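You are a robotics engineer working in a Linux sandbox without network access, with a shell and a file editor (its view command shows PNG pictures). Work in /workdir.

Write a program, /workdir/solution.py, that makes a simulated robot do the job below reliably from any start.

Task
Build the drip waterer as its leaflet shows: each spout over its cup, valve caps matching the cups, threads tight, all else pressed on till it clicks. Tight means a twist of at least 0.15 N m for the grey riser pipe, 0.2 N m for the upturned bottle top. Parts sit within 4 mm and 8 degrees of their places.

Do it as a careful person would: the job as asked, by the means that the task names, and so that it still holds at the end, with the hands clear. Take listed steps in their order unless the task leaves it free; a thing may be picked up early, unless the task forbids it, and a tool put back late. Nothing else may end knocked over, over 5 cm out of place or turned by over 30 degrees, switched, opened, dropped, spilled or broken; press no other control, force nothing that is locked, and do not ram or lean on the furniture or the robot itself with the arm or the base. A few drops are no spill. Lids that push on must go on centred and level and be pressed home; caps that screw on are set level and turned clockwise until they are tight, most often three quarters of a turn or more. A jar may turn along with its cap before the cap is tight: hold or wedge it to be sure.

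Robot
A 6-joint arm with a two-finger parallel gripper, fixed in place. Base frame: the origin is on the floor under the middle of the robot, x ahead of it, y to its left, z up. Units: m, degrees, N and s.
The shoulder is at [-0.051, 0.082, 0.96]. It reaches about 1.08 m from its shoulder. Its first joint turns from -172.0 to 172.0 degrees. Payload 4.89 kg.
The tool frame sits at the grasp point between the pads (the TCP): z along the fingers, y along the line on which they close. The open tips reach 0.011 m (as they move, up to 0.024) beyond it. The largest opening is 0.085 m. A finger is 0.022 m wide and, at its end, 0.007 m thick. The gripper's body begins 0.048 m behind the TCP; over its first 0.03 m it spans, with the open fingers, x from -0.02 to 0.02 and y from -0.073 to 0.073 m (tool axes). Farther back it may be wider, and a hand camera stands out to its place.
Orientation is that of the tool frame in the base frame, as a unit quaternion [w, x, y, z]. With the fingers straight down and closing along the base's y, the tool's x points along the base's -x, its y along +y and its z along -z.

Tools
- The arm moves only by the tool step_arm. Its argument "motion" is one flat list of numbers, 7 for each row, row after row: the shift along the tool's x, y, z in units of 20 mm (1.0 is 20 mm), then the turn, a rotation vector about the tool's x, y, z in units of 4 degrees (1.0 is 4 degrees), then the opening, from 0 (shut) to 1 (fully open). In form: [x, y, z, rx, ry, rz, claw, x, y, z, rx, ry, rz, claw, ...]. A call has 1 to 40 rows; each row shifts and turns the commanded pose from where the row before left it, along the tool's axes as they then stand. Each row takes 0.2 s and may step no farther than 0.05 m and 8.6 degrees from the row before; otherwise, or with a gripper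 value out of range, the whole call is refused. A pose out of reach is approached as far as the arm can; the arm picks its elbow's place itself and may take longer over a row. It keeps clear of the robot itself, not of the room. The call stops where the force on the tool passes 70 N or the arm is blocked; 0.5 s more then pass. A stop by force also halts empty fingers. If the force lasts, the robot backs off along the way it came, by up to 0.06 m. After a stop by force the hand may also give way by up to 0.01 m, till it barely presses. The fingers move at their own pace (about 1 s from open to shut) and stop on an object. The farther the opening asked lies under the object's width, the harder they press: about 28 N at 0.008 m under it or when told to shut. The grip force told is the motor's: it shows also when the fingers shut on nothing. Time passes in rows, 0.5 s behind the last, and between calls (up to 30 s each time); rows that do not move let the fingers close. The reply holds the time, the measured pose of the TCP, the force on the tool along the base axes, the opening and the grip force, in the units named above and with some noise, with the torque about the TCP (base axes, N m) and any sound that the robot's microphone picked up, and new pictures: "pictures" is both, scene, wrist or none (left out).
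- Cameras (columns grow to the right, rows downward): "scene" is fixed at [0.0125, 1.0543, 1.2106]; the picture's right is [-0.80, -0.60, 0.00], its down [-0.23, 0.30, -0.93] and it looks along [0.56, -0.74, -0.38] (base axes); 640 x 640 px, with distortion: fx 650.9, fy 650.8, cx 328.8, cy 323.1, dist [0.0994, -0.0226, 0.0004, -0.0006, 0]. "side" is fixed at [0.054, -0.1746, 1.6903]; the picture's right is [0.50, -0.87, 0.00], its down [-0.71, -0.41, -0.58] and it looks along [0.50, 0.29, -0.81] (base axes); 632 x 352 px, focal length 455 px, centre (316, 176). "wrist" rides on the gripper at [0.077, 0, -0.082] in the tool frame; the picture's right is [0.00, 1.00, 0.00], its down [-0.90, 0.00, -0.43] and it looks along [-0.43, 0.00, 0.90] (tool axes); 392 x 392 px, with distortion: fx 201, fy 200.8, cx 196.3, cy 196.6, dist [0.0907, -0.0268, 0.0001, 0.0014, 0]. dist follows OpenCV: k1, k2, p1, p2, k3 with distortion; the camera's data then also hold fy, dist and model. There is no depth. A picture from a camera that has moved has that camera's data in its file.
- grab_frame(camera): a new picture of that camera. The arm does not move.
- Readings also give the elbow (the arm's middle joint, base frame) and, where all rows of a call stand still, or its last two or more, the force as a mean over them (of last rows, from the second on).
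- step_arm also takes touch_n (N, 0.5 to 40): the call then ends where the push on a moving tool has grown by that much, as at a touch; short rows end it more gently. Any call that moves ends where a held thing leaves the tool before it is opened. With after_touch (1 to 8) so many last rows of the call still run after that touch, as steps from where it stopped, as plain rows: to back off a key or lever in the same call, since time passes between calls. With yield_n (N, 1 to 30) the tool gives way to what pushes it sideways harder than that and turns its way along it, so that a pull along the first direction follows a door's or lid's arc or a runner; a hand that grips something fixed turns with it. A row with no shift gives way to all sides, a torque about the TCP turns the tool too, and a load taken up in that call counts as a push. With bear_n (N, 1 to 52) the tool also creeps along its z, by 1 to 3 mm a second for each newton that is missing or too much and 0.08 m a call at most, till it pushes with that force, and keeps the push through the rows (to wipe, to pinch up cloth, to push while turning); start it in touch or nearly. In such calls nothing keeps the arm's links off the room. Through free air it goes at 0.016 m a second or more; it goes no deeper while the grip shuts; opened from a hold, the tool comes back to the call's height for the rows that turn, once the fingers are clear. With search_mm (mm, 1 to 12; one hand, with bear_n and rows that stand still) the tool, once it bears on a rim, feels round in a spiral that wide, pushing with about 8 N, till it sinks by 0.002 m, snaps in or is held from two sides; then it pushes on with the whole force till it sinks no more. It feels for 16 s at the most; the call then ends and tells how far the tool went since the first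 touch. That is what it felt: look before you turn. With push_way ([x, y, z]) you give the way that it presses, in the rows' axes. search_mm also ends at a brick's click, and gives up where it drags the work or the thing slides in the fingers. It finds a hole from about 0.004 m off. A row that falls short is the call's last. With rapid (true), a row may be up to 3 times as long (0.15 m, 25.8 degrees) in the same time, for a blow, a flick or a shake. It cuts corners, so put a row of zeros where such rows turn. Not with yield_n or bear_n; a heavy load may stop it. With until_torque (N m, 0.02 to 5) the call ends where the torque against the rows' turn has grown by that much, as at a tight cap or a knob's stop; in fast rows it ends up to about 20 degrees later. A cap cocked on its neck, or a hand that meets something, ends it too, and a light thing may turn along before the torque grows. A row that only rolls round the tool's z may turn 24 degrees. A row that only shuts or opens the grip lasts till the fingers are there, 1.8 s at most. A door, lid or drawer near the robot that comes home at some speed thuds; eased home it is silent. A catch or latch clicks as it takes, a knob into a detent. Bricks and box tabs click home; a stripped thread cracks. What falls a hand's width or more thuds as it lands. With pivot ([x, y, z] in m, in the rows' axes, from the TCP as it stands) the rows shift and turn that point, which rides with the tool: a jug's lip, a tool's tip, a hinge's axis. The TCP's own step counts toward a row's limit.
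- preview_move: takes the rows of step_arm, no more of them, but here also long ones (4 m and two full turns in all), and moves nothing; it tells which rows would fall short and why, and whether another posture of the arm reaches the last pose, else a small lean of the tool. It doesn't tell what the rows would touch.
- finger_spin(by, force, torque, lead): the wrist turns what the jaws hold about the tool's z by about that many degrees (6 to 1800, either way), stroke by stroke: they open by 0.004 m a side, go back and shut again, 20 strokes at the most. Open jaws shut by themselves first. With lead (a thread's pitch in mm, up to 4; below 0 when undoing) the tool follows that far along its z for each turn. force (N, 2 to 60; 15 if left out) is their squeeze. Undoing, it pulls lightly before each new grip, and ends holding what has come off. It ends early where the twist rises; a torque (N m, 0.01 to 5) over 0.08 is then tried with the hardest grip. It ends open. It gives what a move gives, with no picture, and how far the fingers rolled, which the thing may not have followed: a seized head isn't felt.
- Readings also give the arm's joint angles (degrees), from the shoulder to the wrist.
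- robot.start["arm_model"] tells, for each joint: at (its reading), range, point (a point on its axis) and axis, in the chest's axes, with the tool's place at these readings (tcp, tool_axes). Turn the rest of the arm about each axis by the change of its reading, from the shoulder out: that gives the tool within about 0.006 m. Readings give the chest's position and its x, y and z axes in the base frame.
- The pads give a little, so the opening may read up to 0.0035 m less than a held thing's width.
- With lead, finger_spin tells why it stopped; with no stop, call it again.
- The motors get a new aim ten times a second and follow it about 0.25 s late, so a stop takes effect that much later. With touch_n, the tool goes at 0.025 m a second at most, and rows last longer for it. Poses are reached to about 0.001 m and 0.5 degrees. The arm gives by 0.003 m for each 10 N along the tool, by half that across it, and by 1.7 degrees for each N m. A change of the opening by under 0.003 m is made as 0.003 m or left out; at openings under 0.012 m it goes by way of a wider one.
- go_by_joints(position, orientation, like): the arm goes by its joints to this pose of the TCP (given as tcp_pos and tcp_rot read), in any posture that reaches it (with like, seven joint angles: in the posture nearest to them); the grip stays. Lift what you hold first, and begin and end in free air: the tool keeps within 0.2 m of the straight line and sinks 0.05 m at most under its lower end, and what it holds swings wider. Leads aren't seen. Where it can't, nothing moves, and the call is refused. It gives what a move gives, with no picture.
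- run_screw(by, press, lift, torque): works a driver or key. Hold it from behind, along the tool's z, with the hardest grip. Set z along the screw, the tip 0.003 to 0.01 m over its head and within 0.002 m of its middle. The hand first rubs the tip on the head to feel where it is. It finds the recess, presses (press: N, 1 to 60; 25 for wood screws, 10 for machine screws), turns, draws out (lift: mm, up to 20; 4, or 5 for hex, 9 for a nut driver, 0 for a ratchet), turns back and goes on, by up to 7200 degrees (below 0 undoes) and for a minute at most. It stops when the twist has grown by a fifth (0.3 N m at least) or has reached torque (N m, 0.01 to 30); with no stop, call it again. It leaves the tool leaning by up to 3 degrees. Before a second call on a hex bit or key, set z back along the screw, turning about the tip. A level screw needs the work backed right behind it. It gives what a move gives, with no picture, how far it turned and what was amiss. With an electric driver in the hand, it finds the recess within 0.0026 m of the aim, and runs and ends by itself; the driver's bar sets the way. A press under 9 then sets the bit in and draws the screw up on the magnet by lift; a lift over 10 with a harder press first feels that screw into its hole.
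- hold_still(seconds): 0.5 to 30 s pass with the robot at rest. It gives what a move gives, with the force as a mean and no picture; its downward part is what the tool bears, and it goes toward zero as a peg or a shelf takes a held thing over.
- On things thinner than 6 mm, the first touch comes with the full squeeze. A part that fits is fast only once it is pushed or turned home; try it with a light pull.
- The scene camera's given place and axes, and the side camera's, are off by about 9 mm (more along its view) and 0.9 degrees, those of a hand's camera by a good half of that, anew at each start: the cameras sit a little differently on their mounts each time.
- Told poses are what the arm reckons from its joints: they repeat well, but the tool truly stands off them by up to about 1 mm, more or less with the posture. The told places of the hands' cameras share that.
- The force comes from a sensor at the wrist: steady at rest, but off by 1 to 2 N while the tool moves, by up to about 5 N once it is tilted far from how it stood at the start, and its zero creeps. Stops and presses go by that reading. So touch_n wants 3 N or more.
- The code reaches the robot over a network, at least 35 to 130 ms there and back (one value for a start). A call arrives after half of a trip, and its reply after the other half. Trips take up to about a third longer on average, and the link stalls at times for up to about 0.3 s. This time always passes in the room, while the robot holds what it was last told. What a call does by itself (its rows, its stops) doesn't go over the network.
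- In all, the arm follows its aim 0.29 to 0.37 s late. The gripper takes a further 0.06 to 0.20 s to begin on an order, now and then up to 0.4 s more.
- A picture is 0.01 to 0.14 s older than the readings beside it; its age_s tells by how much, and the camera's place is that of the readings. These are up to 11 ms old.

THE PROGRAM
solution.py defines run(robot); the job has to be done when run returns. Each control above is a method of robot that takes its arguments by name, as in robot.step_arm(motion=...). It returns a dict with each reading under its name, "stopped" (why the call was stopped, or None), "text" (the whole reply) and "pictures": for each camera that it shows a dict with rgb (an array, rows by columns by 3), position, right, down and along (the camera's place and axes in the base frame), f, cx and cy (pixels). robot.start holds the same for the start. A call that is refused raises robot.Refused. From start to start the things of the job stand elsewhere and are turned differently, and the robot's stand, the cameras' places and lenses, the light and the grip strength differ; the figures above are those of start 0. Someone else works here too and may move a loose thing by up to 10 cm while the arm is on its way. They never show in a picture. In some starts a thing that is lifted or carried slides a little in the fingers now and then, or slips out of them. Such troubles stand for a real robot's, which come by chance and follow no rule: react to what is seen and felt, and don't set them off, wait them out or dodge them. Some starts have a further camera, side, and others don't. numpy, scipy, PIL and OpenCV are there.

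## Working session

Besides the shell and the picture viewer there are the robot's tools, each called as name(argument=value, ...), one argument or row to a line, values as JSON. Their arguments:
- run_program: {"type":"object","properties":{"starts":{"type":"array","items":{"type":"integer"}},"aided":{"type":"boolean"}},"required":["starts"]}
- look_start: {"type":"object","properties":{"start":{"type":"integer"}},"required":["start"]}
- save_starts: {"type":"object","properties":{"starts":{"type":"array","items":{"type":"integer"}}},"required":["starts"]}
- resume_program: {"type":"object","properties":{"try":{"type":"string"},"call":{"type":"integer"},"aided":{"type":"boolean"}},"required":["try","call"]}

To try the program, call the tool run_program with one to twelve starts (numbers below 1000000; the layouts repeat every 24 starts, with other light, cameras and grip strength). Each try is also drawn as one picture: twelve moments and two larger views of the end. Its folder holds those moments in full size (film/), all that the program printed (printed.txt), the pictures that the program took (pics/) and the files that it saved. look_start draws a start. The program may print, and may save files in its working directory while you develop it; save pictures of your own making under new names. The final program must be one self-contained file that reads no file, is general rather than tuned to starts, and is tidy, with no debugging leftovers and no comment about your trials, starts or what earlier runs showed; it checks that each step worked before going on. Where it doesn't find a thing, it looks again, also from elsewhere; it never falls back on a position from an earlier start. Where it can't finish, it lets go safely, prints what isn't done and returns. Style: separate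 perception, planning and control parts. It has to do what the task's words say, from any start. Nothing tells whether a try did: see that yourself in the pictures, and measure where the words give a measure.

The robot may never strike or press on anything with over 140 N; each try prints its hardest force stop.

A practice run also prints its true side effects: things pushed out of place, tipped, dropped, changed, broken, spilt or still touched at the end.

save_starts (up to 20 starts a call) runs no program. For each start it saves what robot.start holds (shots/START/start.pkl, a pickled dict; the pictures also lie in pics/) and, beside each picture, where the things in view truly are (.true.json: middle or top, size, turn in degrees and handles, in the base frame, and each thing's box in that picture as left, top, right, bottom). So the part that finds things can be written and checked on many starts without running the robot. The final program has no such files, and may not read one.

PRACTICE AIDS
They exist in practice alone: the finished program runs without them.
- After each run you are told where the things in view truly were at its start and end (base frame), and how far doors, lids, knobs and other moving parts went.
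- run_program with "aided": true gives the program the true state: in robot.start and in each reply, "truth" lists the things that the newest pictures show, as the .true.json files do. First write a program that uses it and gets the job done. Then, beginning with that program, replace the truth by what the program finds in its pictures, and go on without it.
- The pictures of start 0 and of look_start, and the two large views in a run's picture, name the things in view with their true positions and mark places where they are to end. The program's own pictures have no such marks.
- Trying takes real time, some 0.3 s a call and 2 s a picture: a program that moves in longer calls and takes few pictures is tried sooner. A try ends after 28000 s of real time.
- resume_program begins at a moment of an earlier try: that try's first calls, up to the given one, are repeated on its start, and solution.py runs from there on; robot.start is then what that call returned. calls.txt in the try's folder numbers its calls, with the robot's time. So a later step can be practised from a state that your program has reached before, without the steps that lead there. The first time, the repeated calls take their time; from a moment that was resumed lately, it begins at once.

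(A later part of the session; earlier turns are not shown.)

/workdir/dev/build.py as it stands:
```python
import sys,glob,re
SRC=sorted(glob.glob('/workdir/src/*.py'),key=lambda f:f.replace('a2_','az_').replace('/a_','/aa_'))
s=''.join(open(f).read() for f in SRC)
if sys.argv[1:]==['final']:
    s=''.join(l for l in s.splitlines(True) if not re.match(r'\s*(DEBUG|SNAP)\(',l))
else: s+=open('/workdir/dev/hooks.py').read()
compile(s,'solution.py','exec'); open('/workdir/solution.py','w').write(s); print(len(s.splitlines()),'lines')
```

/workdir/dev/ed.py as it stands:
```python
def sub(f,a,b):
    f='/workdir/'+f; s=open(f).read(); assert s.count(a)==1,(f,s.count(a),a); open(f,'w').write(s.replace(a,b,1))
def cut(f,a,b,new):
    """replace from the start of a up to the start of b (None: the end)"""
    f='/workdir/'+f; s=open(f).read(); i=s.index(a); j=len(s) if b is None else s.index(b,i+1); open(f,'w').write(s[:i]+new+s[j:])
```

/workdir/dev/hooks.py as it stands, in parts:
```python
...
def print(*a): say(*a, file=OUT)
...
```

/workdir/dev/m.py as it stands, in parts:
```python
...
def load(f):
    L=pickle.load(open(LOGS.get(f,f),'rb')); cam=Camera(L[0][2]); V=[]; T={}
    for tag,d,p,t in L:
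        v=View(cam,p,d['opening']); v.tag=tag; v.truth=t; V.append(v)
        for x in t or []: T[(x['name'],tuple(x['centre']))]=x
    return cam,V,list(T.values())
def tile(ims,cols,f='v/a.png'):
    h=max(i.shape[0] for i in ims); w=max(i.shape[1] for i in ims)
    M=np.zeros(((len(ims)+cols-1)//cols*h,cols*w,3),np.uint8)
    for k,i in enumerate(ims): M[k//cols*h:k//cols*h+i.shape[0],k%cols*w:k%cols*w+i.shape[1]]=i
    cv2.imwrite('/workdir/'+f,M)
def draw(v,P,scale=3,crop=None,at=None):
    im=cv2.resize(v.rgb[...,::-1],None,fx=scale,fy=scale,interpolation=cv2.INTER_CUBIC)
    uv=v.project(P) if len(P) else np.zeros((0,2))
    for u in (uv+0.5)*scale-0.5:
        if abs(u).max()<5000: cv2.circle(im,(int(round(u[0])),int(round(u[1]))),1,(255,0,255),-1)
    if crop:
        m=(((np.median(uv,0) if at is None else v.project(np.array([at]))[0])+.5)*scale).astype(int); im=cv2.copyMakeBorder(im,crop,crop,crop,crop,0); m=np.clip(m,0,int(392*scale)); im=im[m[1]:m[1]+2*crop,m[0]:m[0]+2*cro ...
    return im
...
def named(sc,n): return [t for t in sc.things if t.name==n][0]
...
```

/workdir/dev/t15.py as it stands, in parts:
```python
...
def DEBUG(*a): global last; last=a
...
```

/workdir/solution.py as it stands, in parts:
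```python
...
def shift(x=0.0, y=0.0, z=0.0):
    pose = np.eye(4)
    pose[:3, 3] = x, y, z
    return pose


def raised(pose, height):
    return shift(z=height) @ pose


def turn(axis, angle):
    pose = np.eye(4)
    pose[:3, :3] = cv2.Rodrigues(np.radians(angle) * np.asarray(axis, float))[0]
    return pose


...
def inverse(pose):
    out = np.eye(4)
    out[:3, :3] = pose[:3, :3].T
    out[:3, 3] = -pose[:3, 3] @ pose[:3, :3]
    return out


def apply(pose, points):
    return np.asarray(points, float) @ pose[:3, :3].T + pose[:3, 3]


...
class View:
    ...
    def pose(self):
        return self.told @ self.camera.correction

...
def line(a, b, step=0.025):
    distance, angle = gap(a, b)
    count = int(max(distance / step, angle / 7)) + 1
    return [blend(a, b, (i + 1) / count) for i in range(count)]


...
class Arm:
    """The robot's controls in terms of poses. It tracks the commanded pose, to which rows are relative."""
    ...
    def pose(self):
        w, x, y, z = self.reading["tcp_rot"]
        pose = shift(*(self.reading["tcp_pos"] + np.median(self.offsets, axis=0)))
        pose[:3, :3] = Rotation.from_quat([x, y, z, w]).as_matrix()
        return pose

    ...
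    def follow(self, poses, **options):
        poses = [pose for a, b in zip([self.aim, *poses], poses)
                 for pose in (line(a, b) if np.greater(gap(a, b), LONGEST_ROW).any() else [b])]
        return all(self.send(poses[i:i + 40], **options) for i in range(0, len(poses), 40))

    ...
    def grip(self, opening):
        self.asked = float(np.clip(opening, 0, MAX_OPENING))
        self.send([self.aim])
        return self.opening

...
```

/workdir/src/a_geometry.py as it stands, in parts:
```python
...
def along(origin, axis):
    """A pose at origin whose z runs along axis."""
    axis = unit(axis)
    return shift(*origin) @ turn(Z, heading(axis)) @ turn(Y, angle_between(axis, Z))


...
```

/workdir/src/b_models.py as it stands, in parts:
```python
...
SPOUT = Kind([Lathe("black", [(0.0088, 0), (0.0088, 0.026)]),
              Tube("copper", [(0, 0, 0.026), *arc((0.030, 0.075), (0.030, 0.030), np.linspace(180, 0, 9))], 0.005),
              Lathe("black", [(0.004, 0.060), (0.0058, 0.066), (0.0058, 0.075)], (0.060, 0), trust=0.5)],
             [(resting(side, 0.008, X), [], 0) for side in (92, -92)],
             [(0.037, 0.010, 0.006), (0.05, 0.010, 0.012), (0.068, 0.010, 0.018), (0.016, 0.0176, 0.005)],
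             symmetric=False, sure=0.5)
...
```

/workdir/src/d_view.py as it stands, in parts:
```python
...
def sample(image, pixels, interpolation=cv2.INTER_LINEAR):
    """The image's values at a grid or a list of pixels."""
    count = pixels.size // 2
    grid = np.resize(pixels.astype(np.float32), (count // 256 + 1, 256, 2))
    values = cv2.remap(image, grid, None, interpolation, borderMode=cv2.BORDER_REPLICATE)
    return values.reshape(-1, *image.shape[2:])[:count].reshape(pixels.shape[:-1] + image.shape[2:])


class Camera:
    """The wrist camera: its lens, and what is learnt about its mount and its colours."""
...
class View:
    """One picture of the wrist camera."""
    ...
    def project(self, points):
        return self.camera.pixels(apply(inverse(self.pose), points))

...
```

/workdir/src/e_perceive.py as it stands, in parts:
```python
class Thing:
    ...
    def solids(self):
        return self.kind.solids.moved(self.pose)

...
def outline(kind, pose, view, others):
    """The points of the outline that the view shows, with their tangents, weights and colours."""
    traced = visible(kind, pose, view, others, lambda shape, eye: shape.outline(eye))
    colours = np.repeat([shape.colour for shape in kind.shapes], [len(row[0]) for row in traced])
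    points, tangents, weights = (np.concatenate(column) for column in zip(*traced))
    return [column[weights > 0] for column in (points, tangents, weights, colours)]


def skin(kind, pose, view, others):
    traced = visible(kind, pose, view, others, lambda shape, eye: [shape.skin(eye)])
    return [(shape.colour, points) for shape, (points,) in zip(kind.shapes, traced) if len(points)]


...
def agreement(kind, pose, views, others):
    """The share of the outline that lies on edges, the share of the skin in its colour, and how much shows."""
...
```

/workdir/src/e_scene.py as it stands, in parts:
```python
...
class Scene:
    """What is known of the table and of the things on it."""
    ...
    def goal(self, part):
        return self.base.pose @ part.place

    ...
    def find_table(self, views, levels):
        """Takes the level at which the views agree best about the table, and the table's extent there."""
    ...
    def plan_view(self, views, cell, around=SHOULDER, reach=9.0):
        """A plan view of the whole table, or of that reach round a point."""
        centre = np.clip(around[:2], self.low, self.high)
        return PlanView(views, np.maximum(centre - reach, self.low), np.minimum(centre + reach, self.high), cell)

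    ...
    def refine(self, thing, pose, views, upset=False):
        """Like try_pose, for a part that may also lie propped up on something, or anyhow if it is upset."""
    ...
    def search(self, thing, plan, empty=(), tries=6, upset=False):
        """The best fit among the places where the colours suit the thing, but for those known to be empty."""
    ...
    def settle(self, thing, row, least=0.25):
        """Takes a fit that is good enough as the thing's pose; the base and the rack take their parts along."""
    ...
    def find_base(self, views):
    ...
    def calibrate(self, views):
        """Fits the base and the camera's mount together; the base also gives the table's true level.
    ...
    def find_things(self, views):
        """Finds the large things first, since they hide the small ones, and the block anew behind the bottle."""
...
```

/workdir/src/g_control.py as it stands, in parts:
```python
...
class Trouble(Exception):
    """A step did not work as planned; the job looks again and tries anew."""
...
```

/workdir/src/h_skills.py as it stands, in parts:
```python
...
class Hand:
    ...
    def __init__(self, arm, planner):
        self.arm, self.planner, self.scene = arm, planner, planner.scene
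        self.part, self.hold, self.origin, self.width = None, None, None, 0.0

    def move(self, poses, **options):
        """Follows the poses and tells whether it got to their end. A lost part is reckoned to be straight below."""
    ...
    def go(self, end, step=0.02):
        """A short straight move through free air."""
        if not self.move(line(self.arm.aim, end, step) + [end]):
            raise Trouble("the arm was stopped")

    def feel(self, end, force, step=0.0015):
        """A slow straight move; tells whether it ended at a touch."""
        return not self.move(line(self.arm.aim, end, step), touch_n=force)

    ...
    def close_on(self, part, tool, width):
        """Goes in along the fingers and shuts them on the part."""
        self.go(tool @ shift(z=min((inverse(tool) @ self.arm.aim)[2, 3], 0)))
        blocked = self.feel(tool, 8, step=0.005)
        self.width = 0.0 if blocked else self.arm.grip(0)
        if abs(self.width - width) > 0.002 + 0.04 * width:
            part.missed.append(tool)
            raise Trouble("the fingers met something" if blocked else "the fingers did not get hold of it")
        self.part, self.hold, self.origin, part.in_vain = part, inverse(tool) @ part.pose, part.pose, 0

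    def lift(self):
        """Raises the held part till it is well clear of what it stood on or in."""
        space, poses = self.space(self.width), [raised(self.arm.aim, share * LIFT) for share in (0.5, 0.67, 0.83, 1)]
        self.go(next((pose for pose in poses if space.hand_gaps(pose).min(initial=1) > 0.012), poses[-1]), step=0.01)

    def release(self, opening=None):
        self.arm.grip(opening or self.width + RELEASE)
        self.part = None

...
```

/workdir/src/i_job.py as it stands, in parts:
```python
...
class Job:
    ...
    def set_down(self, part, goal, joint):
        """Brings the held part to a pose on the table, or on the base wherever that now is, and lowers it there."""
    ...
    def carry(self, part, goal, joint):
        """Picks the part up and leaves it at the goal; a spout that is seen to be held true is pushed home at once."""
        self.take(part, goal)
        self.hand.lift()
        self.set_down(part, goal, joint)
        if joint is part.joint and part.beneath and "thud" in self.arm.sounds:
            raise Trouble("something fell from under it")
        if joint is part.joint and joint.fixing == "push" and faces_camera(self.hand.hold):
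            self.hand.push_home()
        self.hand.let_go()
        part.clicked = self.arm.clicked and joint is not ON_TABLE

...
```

```bash
cd /workdir; ls runs/032_start173/pics | sed -n 6,12p; cat runs/032_start173/pics/$(ls runs/032_start173/pics | sed -n 9p) | head -c 900; echo; awk '$2>880 && $2<1330 && $4!="preview_move"' runs/032_start173/calls.txt | awk '{printf "%s:%d%s ", $1,$2,substr($4,1,1)}'; cat dev/see.py
```

```text
000_wrist.png
006_wrist.json
006_wrist.png
009_wrist.json
009_wrist.png
013_wrist.json
013_wrist.png
{"position": [0.3985, 0.1948, 1.1676], "right": [-0.5008, 0.8656, 0.0029], "down": [0.8114, 0.4683, 0.3498], "along": [0.3015, 0.1775, -0.9368], "f": 201.0, "cx": 196.3, "cy": 196.6, "fy": 200.8, "dist": [0.0907, -0.0268, 0.0001, 0.0014, 0], "model": "radial", "age_s": 0.028}
466:882s 467:883s 468:885s 469:888s 470:889s 471:890s 472:893s 473:894s 474:895s 475:898s 476:900s 477:901s 478:904s 479:905s 480:906s 481:909s 482:910s 483:912s 484:914s 485:916s 487:917s 488:918g 489:919s 490:924s 491:925s 492:926s 493:931s 494:933s 495:934s 496:937s 497:938s 498:939s 499:942s 500:944s 501:945s 502:948s 503:949s 504:950s 505:953s 506:954s 507:956s 508:959s 509:960s 510:961s 511:964s 512:965s 513:966s 514:969s 515:971s 516:972s 517:975s 518:976s 519:977s 520:980s 521:981s 522:983s 523:986s 524:987s 525:988s 526:992s 527:993s 528:994s 529:997s 530:998s 531:999s 532:1002s 533:1004s 534:1005s 536:1014s 537:1015s 538:1021s 539:1022s 540:1024s 542:1028s 543:1029g 545:1034s 546:1034g 548:1037s 549:1037g 551:1053s 552:1054g 554:1059s 555:1059g 557:1062s 558:1062g 560:1072s 561:1072g 562:1074s 563:1077s 564:1079s 565:1081s 567:1091s 568:1092s 569:1092g 570:1094s 571:1100s 572:1102s 573:1104s 575:1111s 576:1111g 578:1116s 579:1116g 581:1120s 582:1120g 584:1123s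 585:1123g 587:1129s 588:1129g 590:1132s 591:1132g 593:1136s 594:1136g 595:1137s 596:1141s 597:1142s 598:1144s 599:1146s 600:1150s 601:1152s 602:1154s 603:1154g 605:1158s 606:1159g 608:1164s 609:1164g 611:1167s 612:1168g 614:1174s 615:1174g 616:1175s 617:1179s 618:1180s 619:1182s 621:1188s 622:1189g 623:1190s 624:1197s 625:1199s 626:1201s 627:1202s 629:1204s 630:1207s 631:1209s 632:1213s 633:1215s 634:1215g 636:1222s 637:1222g 639:1227s 640:1227g 642:1231s 643:1231g 645:1235s 646:1235g 648:1241s 649:1241g 651:1244s 652:1244g 654:1252s 655:1252g 656:1253s 657:1257s 658:1259s 659:1261s 661:1270s 662:1271s 663:1274s 664:1275s 665:1277s 667:1281s 668:1282g 670:1287s 671:1287g 673:1290s 674:1290g 676:1296s 677:1296g 679:1301s 680:1301g 682:1305s 683:1305g 685:1312s 686:1312g 688:1317s 689:1317g 691:1320s 692:1320g 694:1327s 695:1327g # see.py run:start:call:name[:scale] ...   overlay of the believed pose on logged views
exec(open('/workdir/dev/m.py').read())
ims=[]; cache={}; cols=3; size=220
for a in sys.argv[1:]:
    if a.startswith('c='): cols=int(a[2:]); continue
    if a.startswith('s='): size=int(a[2:]); continue
    r,s,calls,name,*sc_=a.split(':')
    if (r,s) not in cache: cache[r,s]=loadrun(int(r),int(s))
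    cam,L=cache[r,s]
    for c in calls.split(','):
        e=min(L,key=lambda e:abs(e['call']-int(c))); sc=scene_of(e); v=e['view']
        if name=='all': im=cv2.resize(overlay(sc,v,2),(2*size,2*size),interpolation=cv2.INTER_AREA)
        else:
            p=[t for t in sc.things if t.name.startswith(name.replace('_',' '))][-1 if name.endswith("'") else 0]; P=v.tool@e['hold'] if e['held']==p.name else p.pose
            pts=apply(P,outline(p.kind,P,v,sc.solids(p))[0]); im=draw(v,pts,float(sc_[0]) if sc_ else 3,size,apply(P,p.kind.centre)).copy()
        cv2.putText(im,'%s #%d %s'%(s,e['call'],e['by'][0][:10]),(4,14),0,0.45,(0,255,255),1); ims.append(im)
tile(ims,cols)
```

```bash
cd /workdir; cat > dev/wp.py <<'EOF'
# wp.py RUN START call,call,... [cols] [size]: raw wrist pictures of a run
import sys,cv2,numpy as np,glob
d='/workdir/runs/%03d_start%s/pics/'%(int(sys.argv[1]),sys.argv[2]); cols=int(sys.argv[4]) if len(sys.argv)>4 else 4; S=int(sys.argv[5]) if len(sys.argv)>5 else 300
have=sorted(int(f.split('/')[-1].split('_')[0]) for f in glob.glob(d+'*_wrist.png')); ims=[]
for c in sys.argv[3].split(','):
    n=min(have,key=lambda h:abs(h-1-int(c))); im=cv2.resize(cv2.imread(d+'%03d_wrist.png'%n),(S,S),interpolation=cv2.INTER_AREA if S<392 else cv2.INTER_CUBIC)
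    cv2.putText(im,'#%d'%(n-1),(4,16),0,0.55,(0,255,255),2); ims.append(im)
ims+=[ims[0]*0]*(-len(ims)%cols)
cv2.imwrite('/workdir/v/a.png',np.vstack([np.hstack(ims[i:i+cols]) for i in range(0,len(ims),cols)]))
EOF
awk '$2>760 && $2<885 && $4!="preview_move"' runs/032_start173/calls.txt | awk '{printf "%s:%d%s ", $1,$2,substr($4,1,1)}'; python dev/wp.py 32 173 $(awk '$2>790 && $2<1075 && $4=="grab_frame" {printf "%s,",$1}' runs/032_start173/calls.txt | sed 's/,$//')
```

```text
398:762s 399:762g 401:767s 402:767g 403:769s 404:772s 405:774s 406:776s 408:785s 409:786s 410:786g 411:788s 412:790s 413:792s 414:793s 415:797s 416:798s 417:799s 418:801s 419:803s 420:804s 421:806s 422:808s 423:809s 424:811s 425:812s 426:814s 427:816s 428:817s 429:818s 430:820s 431:821s 432:823s 433:825s 434:826s 435:827s 436:829s 437:831s 439:833s 440:833g 441:834s 442:836s 443:838s 444:839s 445:844s 446:845s 447:846s 448:849s 449:851s 450:852s 451:855s 452:856s 453:857s 454:860s 455:861s 456:863s 457:866s 458:867s 459:868s 460:871s 461:873s 462:874s 463:877s 464:878s 465:879s 466:882s 467:883s 
```

View /workdir/v/a.png

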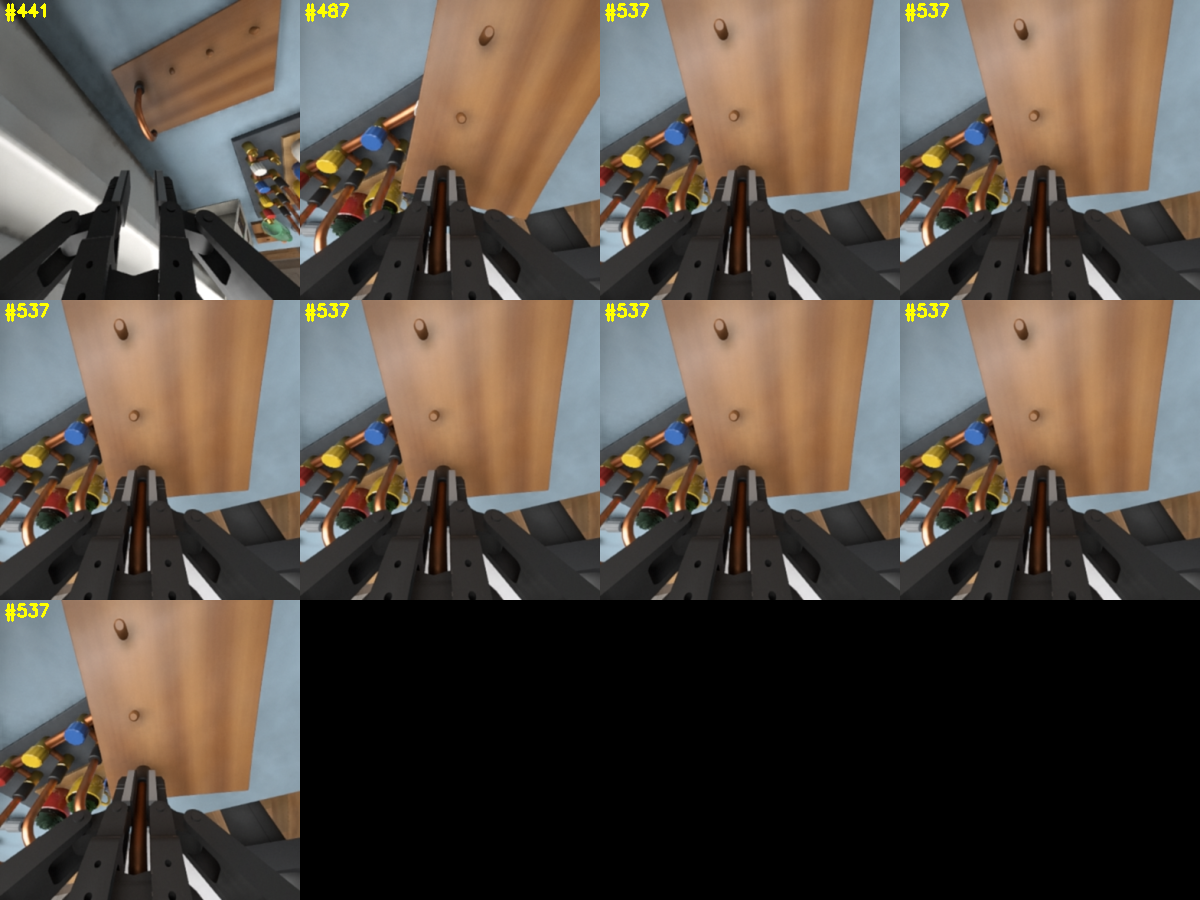

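```bash
cd /workdir; cat > dev/wp.py <<'EOF'
# wp.py RUN START call,call,..|a-b [cols] [size]: raw wrist pictures of a run
import sys,cv2,numpy as np,glob
r='/workdir/runs/%03d_start%s/'%(int(sys.argv[1]),sys.argv[2]); cols=int(sys.argv[4]) if len(sys.argv)>4 else 4; S=int(sys.argv[5]) if len(sys.argv)>5 else 300
files=sorted(glob.glob(r+'pics/*_wrist.png'),key=lambda f:int(f.split('/')[-1].split('_')[0]))[1:]
calls=[(int(l.split()[0]),float(l.split()[1])) for l in open(r+'calls.txt') if 'grab_frame' in l]; assert len(files)==len(calls),(len(files),len(calls))
if '-' in sys.argv[3]:
    a,b=map(int,sys.argv[3].split('-')); ks=[k for k,c in enumerate(calls) if a<=c[0]<=b]
else: ks=[min(range(len(calls)),key=lambda k:abs(calls[k][0]-int(c))) for c in sys.argv[3].split(',')]
ims=[]
for k in ks:
    im=cv2.resize(cv2.imread(files[k]),(S,S),interpolation=cv2.INTER_AREA if S<392 else cv2.INTER_CUBIC)
    cv2.putText(im,'#%d %ds'%calls[k],(4,16),0,0.5,(0,255,255),2); ims.append(im)
ims+=[ims[0]*0]*(-len(ims)%cols)
cv2.imwrite('/workdir/v/a.png',np.vstack([np.hstack(ims[i:i+cols]) for i in range(0,len(ims),cols)]))
EOF
python dev/wp.py 32 173 635-680 5 260
```

```text
(no output)
```

View /workdir/v/a.png

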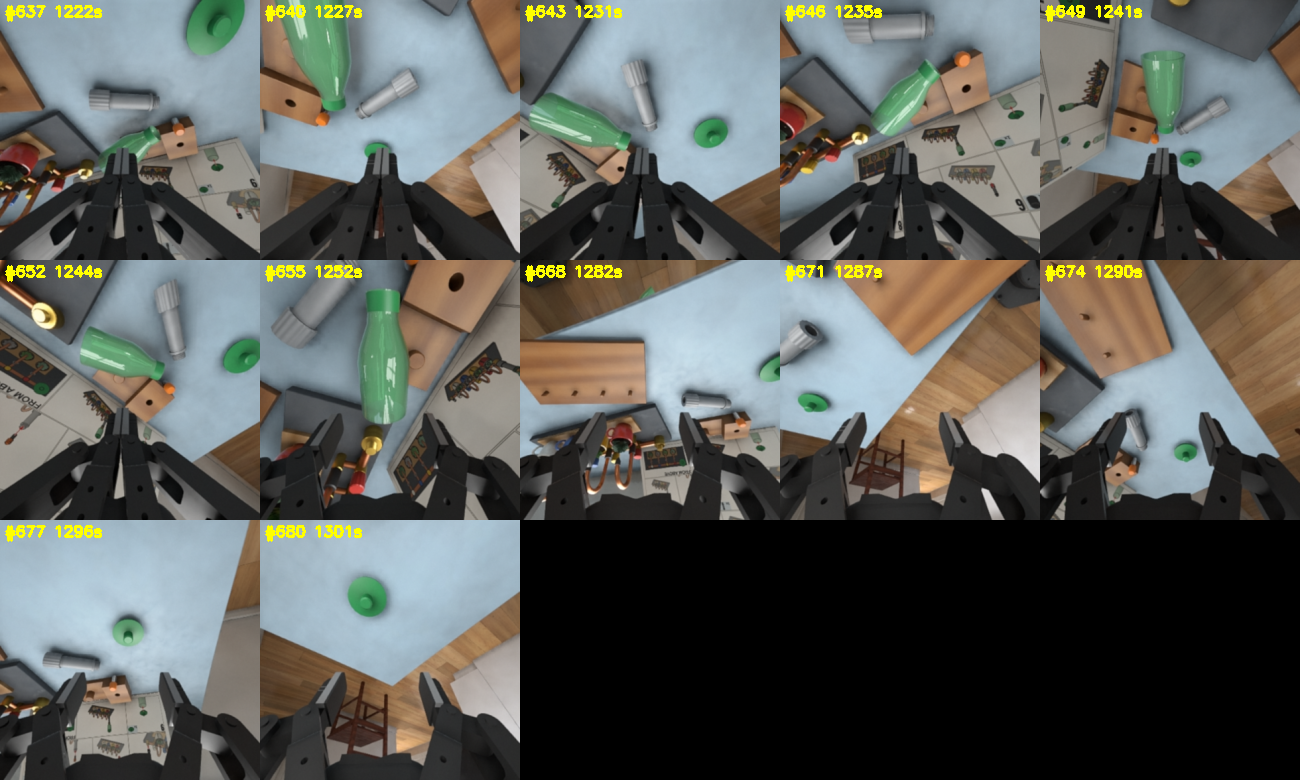

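```bash
cd /workdir; cat > dev/x_rack.py <<'EOF'


def run(robot):
    arm = Arm.__new__(Arm); arm.robot, arm.reading, arm.offsets, arm.sounds = robot, robot.start, [np.zeros(3)], []
    arm.aim, arm.asked = arm.pose, arm.opening
    def show(tag): print(tag, arm.pose[:3, 3].round(4), arm.reading['ft_force'], arm.reading['torque'], round(arm.opening, 4))
    print(arm.pose.round(2)); show('open')
    p0 = arm.aim
    for k in range(2):
        arm.grip(0); show('shut')
        arm.follow(line(arm.aim, raised(p0, 0.025), 0.01) + [raised(p0, 0.025)]); show('lifted')
        arm.follow([arm.aim] * 2); show('still')
        robot.grab_frame(camera='wrist')
        arm.follow(line(arm.aim, raised(p0, 0.002), 0.003) + [raised(p0, 0.002)]); show('down')
        arm.grip(0.02); show('open')
        robot.grab_frame(camera='wrist')
        arm.follow([p0] * 2)
EOF
python dev/build.py final; cat dev/x_rack.py >> solution.py
```

```text
2352 lines
```

resume_program(
  try="032_start173",
  call=404,
)

```text
start 173: the program ran to its end; ended at 793 s after 16 calls; force stops 0; side effects: none; picture: runs/033_start173/film.png
truly, at the start (base frame, m): slate waterer base middle [0.665, 0.255, 0.749], turned -87.0 degrees; red succulent cup middle [0.547, -0.015, 0.757], turned 21.0 degrees; orange strainer middle [0.673, 0.638, 0.745], turned -170.0 degrees; blue succulent cup middle [0.497, 0.135, 0.757], turned -40.0 degrees; white succulent cup middle [0.46, 0.302, 0.757], turned 63.0 degrees; yellow succulent cup middle [0.447, 0.593, 0.757], turned -126.0 degrees; blue valve cap middle [0.53, 0.416, 0.73], turned 48.0 degrees; yellow valve cap middle [0.486, 0.475, 0.73], turned -163.0 degrees; copper spout middle [0.762, -0.11, 0.787], turned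 176.0 degrees; copper spout middle [0.702, -0.106, 0.787], turned 176.0 degrees; copper spout middle [0.822, -0.114, 0.787], turned 176.0 degrees; white valve cap middle [0.446, 0.406, 0.73], turned -20.0 degrees; copper spout middle [0.882, -0.118, 0.787], turned 176.0 degrees; black drain cap middle [0.539, 0.212, 0.73], turned -67.0 degrees; grey riser pipe middle [0.596, 0.571, 0.735], turned 62.0 degrees; red valve cap middle [0.537, 0.342, 0.73], turned -146.0 degrees
truly, at the end (base frame, m): slate waterer base middle [0.665, 0.255, 0.749], turned -87.0 degrees; red succulent cup middle [0.611, 0.342, 0.775], turned -146.0 degrees; orange strainer middle [0.673, 0.638, 0.745], turned -170.0 degrees; blue succulent cup middle [0.617, 0.193, 0.775], turned -149.0 degrees; white succulent cup middle [0.622, 0.119, 0.775], turned -146.0 degrees; yellow succulent cup middle [0.616, 0.268, 0.775], turned -147.0 degrees; blue valve cap middle [0.723, 0.202, 0.775], turned 19.0 degrees; yellow valve cap middle [0.72, 0.277, 0.775], turned -178.0 degrees; copper spout middle [0.653, 0.274, 0.82], turned -88.0 degrees; copper spout middle [0.65, 0.349, 0.82], turned -88.0 degrees; copper spout middle [0.657, 0.199, 0.82], turned -88.0 degrees; white valve cap middle [0.727, 0.127, 0.775], turned -50.0 degrees; copper spout middle [0.885, -0.12, 0.787], turned 169.0 degrees; black drain cap middle [0.539, 0.212, 0.73], turned -67.0 degrees; grey riser pipe middle [0.596, 0.571, 0.735], turned 62.0 degrees; red valve cap middle [0.716, 0.352, 0.775], turned -100.0 degrees
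[[-0.53 -0.84  0.11  0.88]
 [-0.82  0.54  0.17 -0.15]
 [-0.21 -0.   -0.98  0.79]
 [ 0.    0.    0.    1.  ]]
open [ 0.879  -0.1499  0.7885] [-0.4, -1.5, 1.1] [0.19, -0.03, 0.0] 0.0264
shut [ 0.8791 -0.15    0.7883] [-0.4, -2.2, 0.9] [0.22, -0.13, -0.01] 0.01
lifted [ 0.8794 -0.1508  0.8131] [-0.9, -1.0, -2.5] [-0.01, -0.36, -0.04] 0.01
still [ 0.8794 -0.1507  0.813 ] [-0.9, -1.0, -2.6] [0.0, -0.35, -0.03] 0.01
down [ 0.879  -0.151   0.7907] [-0.9, -0.7, -1.1] [-0.02, -0.3, 0.01] 0.01
open [ 0.879  -0.151   0.7908] [-0.7, -0.7, 1.6] [0.07, -0.04, -0.04] 0.0196
shut [ 0.879  -0.1502  0.7879] [-0.2, -1.6, 1.6] [0.1, -0.12, -0.02] 0.01
lifted [ 0.8792 -0.1498  0.8134] [-0.3, -1.1, -2.7] [0.0, -0.27, -0.03] 0.01
still [ 0.8792 -0.1498  0.8134] [-0.3, -1.3, -2.7] [0.02, -0.27, -0.03] 0.01
down [ 0.8787 -0.1503  0.7903] [-0.2, -1.9, -0.7] [0.09, -0.14, 0.01] 0.01
open [ 0.8787 -0.1503  0.7904] [-0.5, -1.0, 1.4] [0.1, -0.04, -0.02] 0.0204
```

```bash
cd /workdir; cat > dev/x_rack.py <<'EOF'


def run(robot):
    arm = Arm.__new__(Arm); arm.robot, arm.reading, arm.offsets, arm.sounds = robot, robot.start, [np.zeros(3)], []
    arm.aim, arm.asked = arm.pose, arm.opening
    def show(tag): print(tag, arm.pose[:3, 3].round(4), arm.reading['ft_force'], arm.reading['torque'], round(arm.opening, 4))
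    show('open'); robot.grab_frame(camera='wrist')
    p0 = arm.aim
    arm.grip(0); show('shut'); robot.grab_frame(camera='wrist')
    arm.follow(line(arm.aim, raised(p0, 0.025), 0.01) + [raised(p0, 0.025)]); show('lifted'); robot.grab_frame(camera='wrist')
    arm.follow(line(arm.aim, p0, 0.003) + [p0]); show('down')
    foot = shift(0.880, -0.1465, 0.740)
    for k in range(4):
        path = [raised(foot, 0.0004 * i) @ turn(apply(turn(Z, 45 * i), X), min(i, 4)) @ inverse(foot) @ p0 for i in range(8 * k + 1, 8 * k + 9)]
        arm.follow(path); show('rock')
    arm.follow(line(arm.aim, raised(p0, 0.025), 0.01) + [raised(p0, 0.025)]); show('lifted'); robot.grab_frame(camera='wrist')
EOF
python dev/build.py final; cat dev/x_rack.py >> solution.py
```

```text
2352 lines
```

resume_program(
  try="032_start173",
  call=404,
)

```text
start 173: the program ran to its end; ended at 791 s after 12 calls; force stops 0; side effects: dw spout3 is still touched; picture: runs/034_start173/film.png
truly, at the start (base frame, m): slate waterer base middle [0.665, 0.255, 0.749], turned -87.0 degrees; red succulent cup middle [0.547, -0.015, 0.757], turned 21.0 degrees; orange strainer middle [0.673, 0.638, 0.745], turned -170.0 degrees; blue succulent cup middle [0.497, 0.135, 0.757], turned -40.0 degrees; white succulent cup middle [0.46, 0.302, 0.757], turned 63.0 degrees; yellow succulent cup middle [0.447, 0.593, 0.757], turned -126.0 degrees; blue valve cap middle [0.53, 0.416, 0.73], turned 48.0 degrees; yellow valve cap middle [0.486, 0.475, 0.73], turned -163.0 degrees; copper spout middle [0.762, -0.11, 0.787], turned 176.0 degrees; copper spout middle [0.702, -0.106, 0.787], turned 176.0 degrees; copper spout middle [0.822, -0.114, 0.787], turned 176.0 degrees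; white valve cap middle [0.446, 0.406, 0.73], turned -20.0 degrees; copper spout middle [0.882, -0.118, 0.787], turned 176.0 degrees; black drain cap middle [0.539, 0.212, 0.73], turned -67.0 degrees; grey riser pipe middle [0.596, 0.571, 0.735], turned 62.0 degrees; red valve cap middle [0.537, 0.342, 0.73], turned -146.0 degrees
truly, at the end (base frame, m): slate waterer base middle [0.665, 0.255, 0.749], turned -87.0 degrees; red succulent cup middle [0.611, 0.342, 0.775], turned -146.0 degrees; orange strainer middle [0.673, 0.638, 0.745], turned -170.0 degrees; blue succulent cup middle [0.617, 0.193, 0.775], turned -149.0 degrees; white succulent cup middle [0.622, 0.119, 0.775], turned -146.0 degrees; yellow succulent cup middle [0.616, 0.268, 0.775], turned -147.0 degrees; blue valve cap middle [0.723, 0.202, 0.775], turned 19.0 degrees; yellow valve cap middle [0.72, 0.277, 0.775], turned -178.0 degrees; copper spout middle [0.653, 0.274, 0.82], turned -88.0 degrees; copper spout middle [0.65, 0.349, 0.82], turned -88.0 degrees; copper spout middle [0.657, 0.199, 0.82], turned -88.0 degrees; white valve cap middle [0.727, 0.127, 0.775], turned -50.0 degrees; copper spout middle [0.883, -0.118, 0.812], turned 175.0 degrees; black drain cap middle [0.539, 0.212, 0.73], turned -67.0 degrees; grey riser pipe middle [0.596, 0.571, 0.735], turned 62.0 degrees; red valve cap middle [0.716, 0.352, 0.775], turned -100.0 degrees
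open [ 0.879  -0.1499  0.7885] [-0.4, -1.5, 1.1] [0.19, -0.03, 0.0] 0.0264
shut [ 0.8791 -0.15    0.7884] [0.0, -2.0, 1.0] [0.19, -0.1, 0.0] 0.01
lifted [ 0.879  -0.1508  0.8133] [-0.5, -1.5, -2.2] [0.06, -0.29, -0.01] 0.01
down [ 0.8792 -0.1504  0.789 ] [-0.7, -1.6, -0.2] [0.13, -0.36, -0.05] 0.01
rock [ 0.8793 -0.1533  0.7928] [-1.4, -0.9, 3.5] [-0.31, -0.19, -0.04] 0.01
rock [ 0.8793 -0.1537  0.7951] [-0.4, -0.9, 1.5] [-0.14, -0.19, -0.1] 0.01
rock [ 0.8785 -0.1535  0.7978] [-0.8, -1.2, 1.2] [0.11, -0.07, -0.04] 0.01
rock [ 0.8788 -0.1536  0.8005] [-0.6, -1.3, 1.8] [0.03, -0.07, -0.03] 0.01
lifted [ 0.8781 -0.1493  0.8134] [-0.2, -1.7, 1.0] [0.19, -0.01, -0.01] 0.01
```

```bash
cd /workdir; python - <<'EOF'
exec(open('dev/ed.py').read())
sub('src/h_skills.py','''        self.part, self.hold, self.origin, self.width = None, None, None, 0.0
''','''        self.part, self.hold, self.origin = None, None, None
        self.width = self.tare = 0.0
''')
sub('src/h_skills.py','''        blocked = self.feel(tool, 8, step=0.005)
''','''        self.tare = self.arm.reading["ft_force"][2]
        blocked = self.feel(tool, 8, step=0.005)
''')
sub('src/h_skills.py','''    def release(self, opening=None):
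''','''    def is_jammed(self):
        """Whether the weight shows that the held spout has brought the rack along."""
        DEBUG("weight", self.part.name, round(self.tare - self.arm.reading["ft_force"][2], 1))
        return self.part.kind is SPOUT and self.tare - self.arm.reading["ft_force"][2] > 1.8

    def lift_off(self):
        """Lifts the part that was just taken. One that jams on its peg is set back and rocked loose as it rises."""
        part, start, foot = self.part, self.arm.aim, shift(*apply(self.part.pose, 0.008 * Z))
        self.lift()
        if not self.is_jammed():
            return
        top = self.arm.aim
        self.go(start, step=0.003)
        tilts = [turn(apply(turn(Z, 45 * i), X), min(i, 4, 35 - i)) for i in range(36)]
        self.move([raised(foot, 0.0004 * i) @ tilt @ inverse(foot) @ start for i, tilt in enumerate(tilts)])
        self.go(top, step=0.01)
        if self.is_jammed():
            self.go(start, step=0.003)
            self.release()
            part.missed.append(start)
            raise Trouble("it sticks on its peg")

    def release(self, opening=None):
''')
sub('src/i_job.py','''        self.hand.lift()
        self.set_down(part, goal, joint)
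''','''        self.hand.lift_off()
        self.set_down(part, goal, joint)
''')
EOF
awk '$2>470 && $2<1000 && $4=="grab_frame"' runs/032_start174/calls.txt | awk '{printf "%s:%d ", $1,$2}'; python dev/wp.py 32 174 300-385 6 215
```

```text
274:470 277:475 280:478 283:483 290:496 302:521 305:526 308:531 311:534 314:539 317:544 320:547 323:554 326:558 329:565 332:575 335:579 338:581 341:593 344:598 347:601 350:611 353:614 356:618 359:621 362:625 365:628 368:632 371:635 374:639 377:651 380:656 383:659 386:678 389:683 392:686 395:695 398:698 401:700 404:703 407:706 410:709 413:712 416:715 419:718 422:721 425:724 428:726 431:729 434:732 437:735 440:737 443:740 446:743 449:746 452:749 455:751 458:754 461:757 464:778 467:784 470:787 473:806 476:810 479:813 483:831 486:836 489:839 492:847 495:853 498:856 501:869 504:874 507:878 510:885 513:890 516:898 519:909 522:914 525:918 528:930 531:935 534:938 537:948 540:951 543:955 546:958 549:962 552:965 555:969 558:972 561:976 564:988 567:993 570:996 
```

View /workdir/v/a.png

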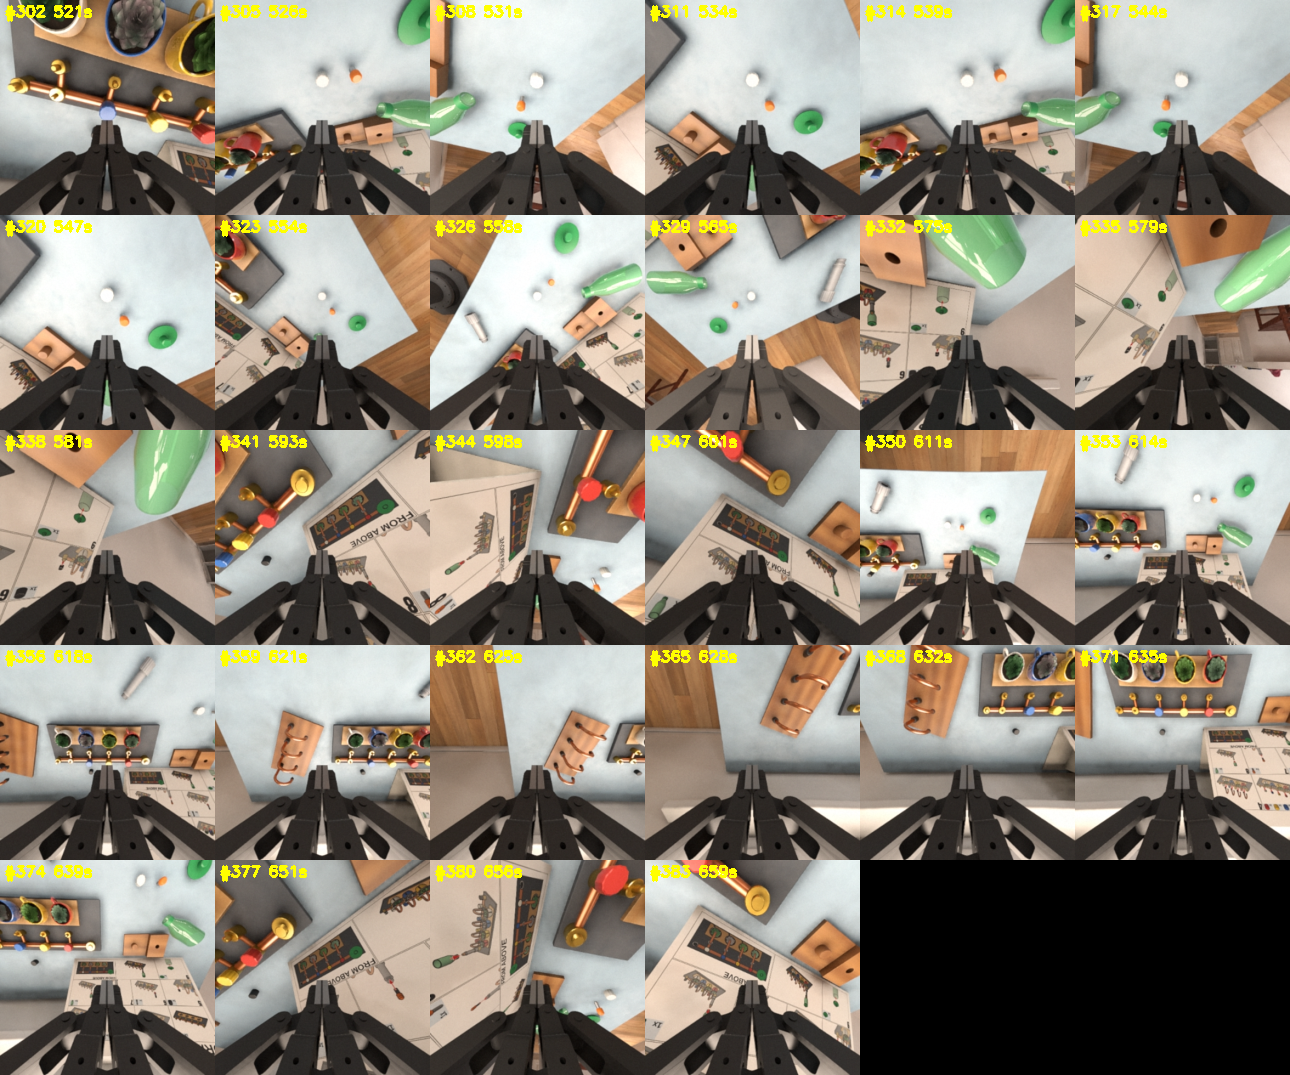

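```bash
cd /workdir; cat >> dev/m.py <<'EOF'
def rawrun(n,start):
    """views of a final-build run by call number (opening guessed open unless given later)"""
    import json
    r='/workdir/runs/%03d_start%d/'%(n,start)
    files=sorted(glob.glob(r+'pics/*_wrist.png'),key=lambda f:int(f.split('/')[-1].split('_')[0]))[1:]
    calls=[int(l.split()[0]) for l in open(r+'calls.txt') if 'grab_frame' in l]
    P={}
    for c,f in zip(calls,files): P[c]=dict(json.load(open(f[:-3]+'json')),file=f)
    def pic(c): return dict(P[c],rgb=cv2.imread(P[c]['file'])[...,::-1].copy())
    return calls,pic
def resurvey(calls,pic,n):
    cam=Camera(pic(calls[0])); V=[View(cam,pic(c),0.085) for c in calls[:n]]; sc=Scene()
    sc.find_table(V[:4],np.arange(0.4,0.96,0.02)); sc.find_base(V[:n-6]); sc.settle(sc.leaflet,sc.search(sc.leaflet,sc.plan_view(V[:n-6],0.006)))
    sc.calibrate(V); sc.find_things(V); return cam,V,sc
EOF
cat > dev/t21.py <<'EOF'
exec(open('/workdir/dev/m.py').read())
calls,pic=rawrun(32,174); print(calls[:26])
cam,V,sc=resurvey(calls,pic,18)
print([(t.name,round(t.quality,2)) for t in sc.things])
pickle.dump(([t.pose for t in sc.things],(sc.level,sc.low,sc.high),cam.correction,cam.table_tints),open('/tmp/s174.pkl','wb'))
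th=named(sc,'white valve cap'); print(th.pose[:3,3])
for n in ('red cup','yellow cup','blue cup','white cup'): p=named(sc,n); p.pose=sc.goal(p)
W=[View(cam,pic(c),0) for c in (305,308,311)]
row=sc.refine(th,th.pose,W); print(row[0],row[1][:3,3])
for v in W:
    print(agreement(th.kind,row[1],[v],sc.solids(th)))
    pts=skin(th.kind,row[1],v,sc.solids(th))[0][1]; px=v.project(apply(row[1],pts))
    rgb=sample(v.image,px); g=rgb*sample(v.gains,px/4-.5); hsv=cv2.cvtColor(g.reshape(1,-1,3),cv2.COLOR_RGB2HSV)[0]
    print(np.median(rgb,0),np.percentile(hsv,[10,50,90],axis=0).round(2).tolist(), v.rgb[60,100], np.exp(np.median(cam.table_tints,0)))
tile([draw(v,apply(row[1],outline(th.kind,row[1],v,sc.solids(th))[0]),8,180) for v in W],3)
EOF
python dev/t21.py
```

```text
[5, 8, 11, 14, 17, 20, 23, 26, 29, 32, 35, 38, 41, 44, 47, 50, 53, 56, 59, 62, 65, 68, 71, 74, 77, 80]
[('base', np.float64(0.67)), ('leaflet', np.float64(0.62)), ('spout rack', np.float64(0.84)), ('block', np.float64(0.81)), ('red cup', np.float64(0.61)), ('yellow cup', np.float64(0.49)), ('blue cup', np.float64(0.64)), ('white cup', np.float64(0.53)), ('red valve cap', np.float64(0.79)), ('yellow valve cap', np.float64(0.7)), ('blue valve cap', np.float64(0.82)), ('white valve cap', np.float64(0.48)), ("red cup's spout", np.float64(0.41)), ("yellow cup's spout", np.float64(0.45)), ("blue cup's spout", np.float64(0.45)), ("white cup's spout", np.float64(0.44)), ('drain cap', np.float64(0.58)), ('riser pipe', np.float64(0.65)), ('strainer', np.float64(0.52)), ('bottle top', np.float64(0.75)), ('lid', np.float64(0.79))]
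[0.5853 0.6022 0.7201]
0.28424612946401256 [0.5853 0.6025 0.7201]
(np.float64(0.6446490267649879), np.float32(0.4077155), np.float64(38.0))
[254.3196 252.8504 243.6071] [[208.25, 0.12, 0.9], [209.48, 0.14, 0.92], [210.65, 0.15, 0.93]] [217 225 222] [0.968  1.     0.9939]
(np.float64(0.7337428237747955), np.float32(0.0), np.float64(37.99999999999999))
[254.4727 254.5398 254.0666] [[214.22, 0.18, 0.91], [214.8, 0.18, 0.91], [215.07, 0.18, 0.92]] [244 248 247] [0.968  1.     0.9939]
(np.float64(0.808846117058434), np.float32(0.07355966), np.float64(37.6))
[254.4768 254.1501 249.0623] [[209.51, 0.15, 0.92], [211.58, 0.16, 0.93], [212.6, 0.17, 0.94]] [226 230 227] [0.968  1.     0.9939]
```

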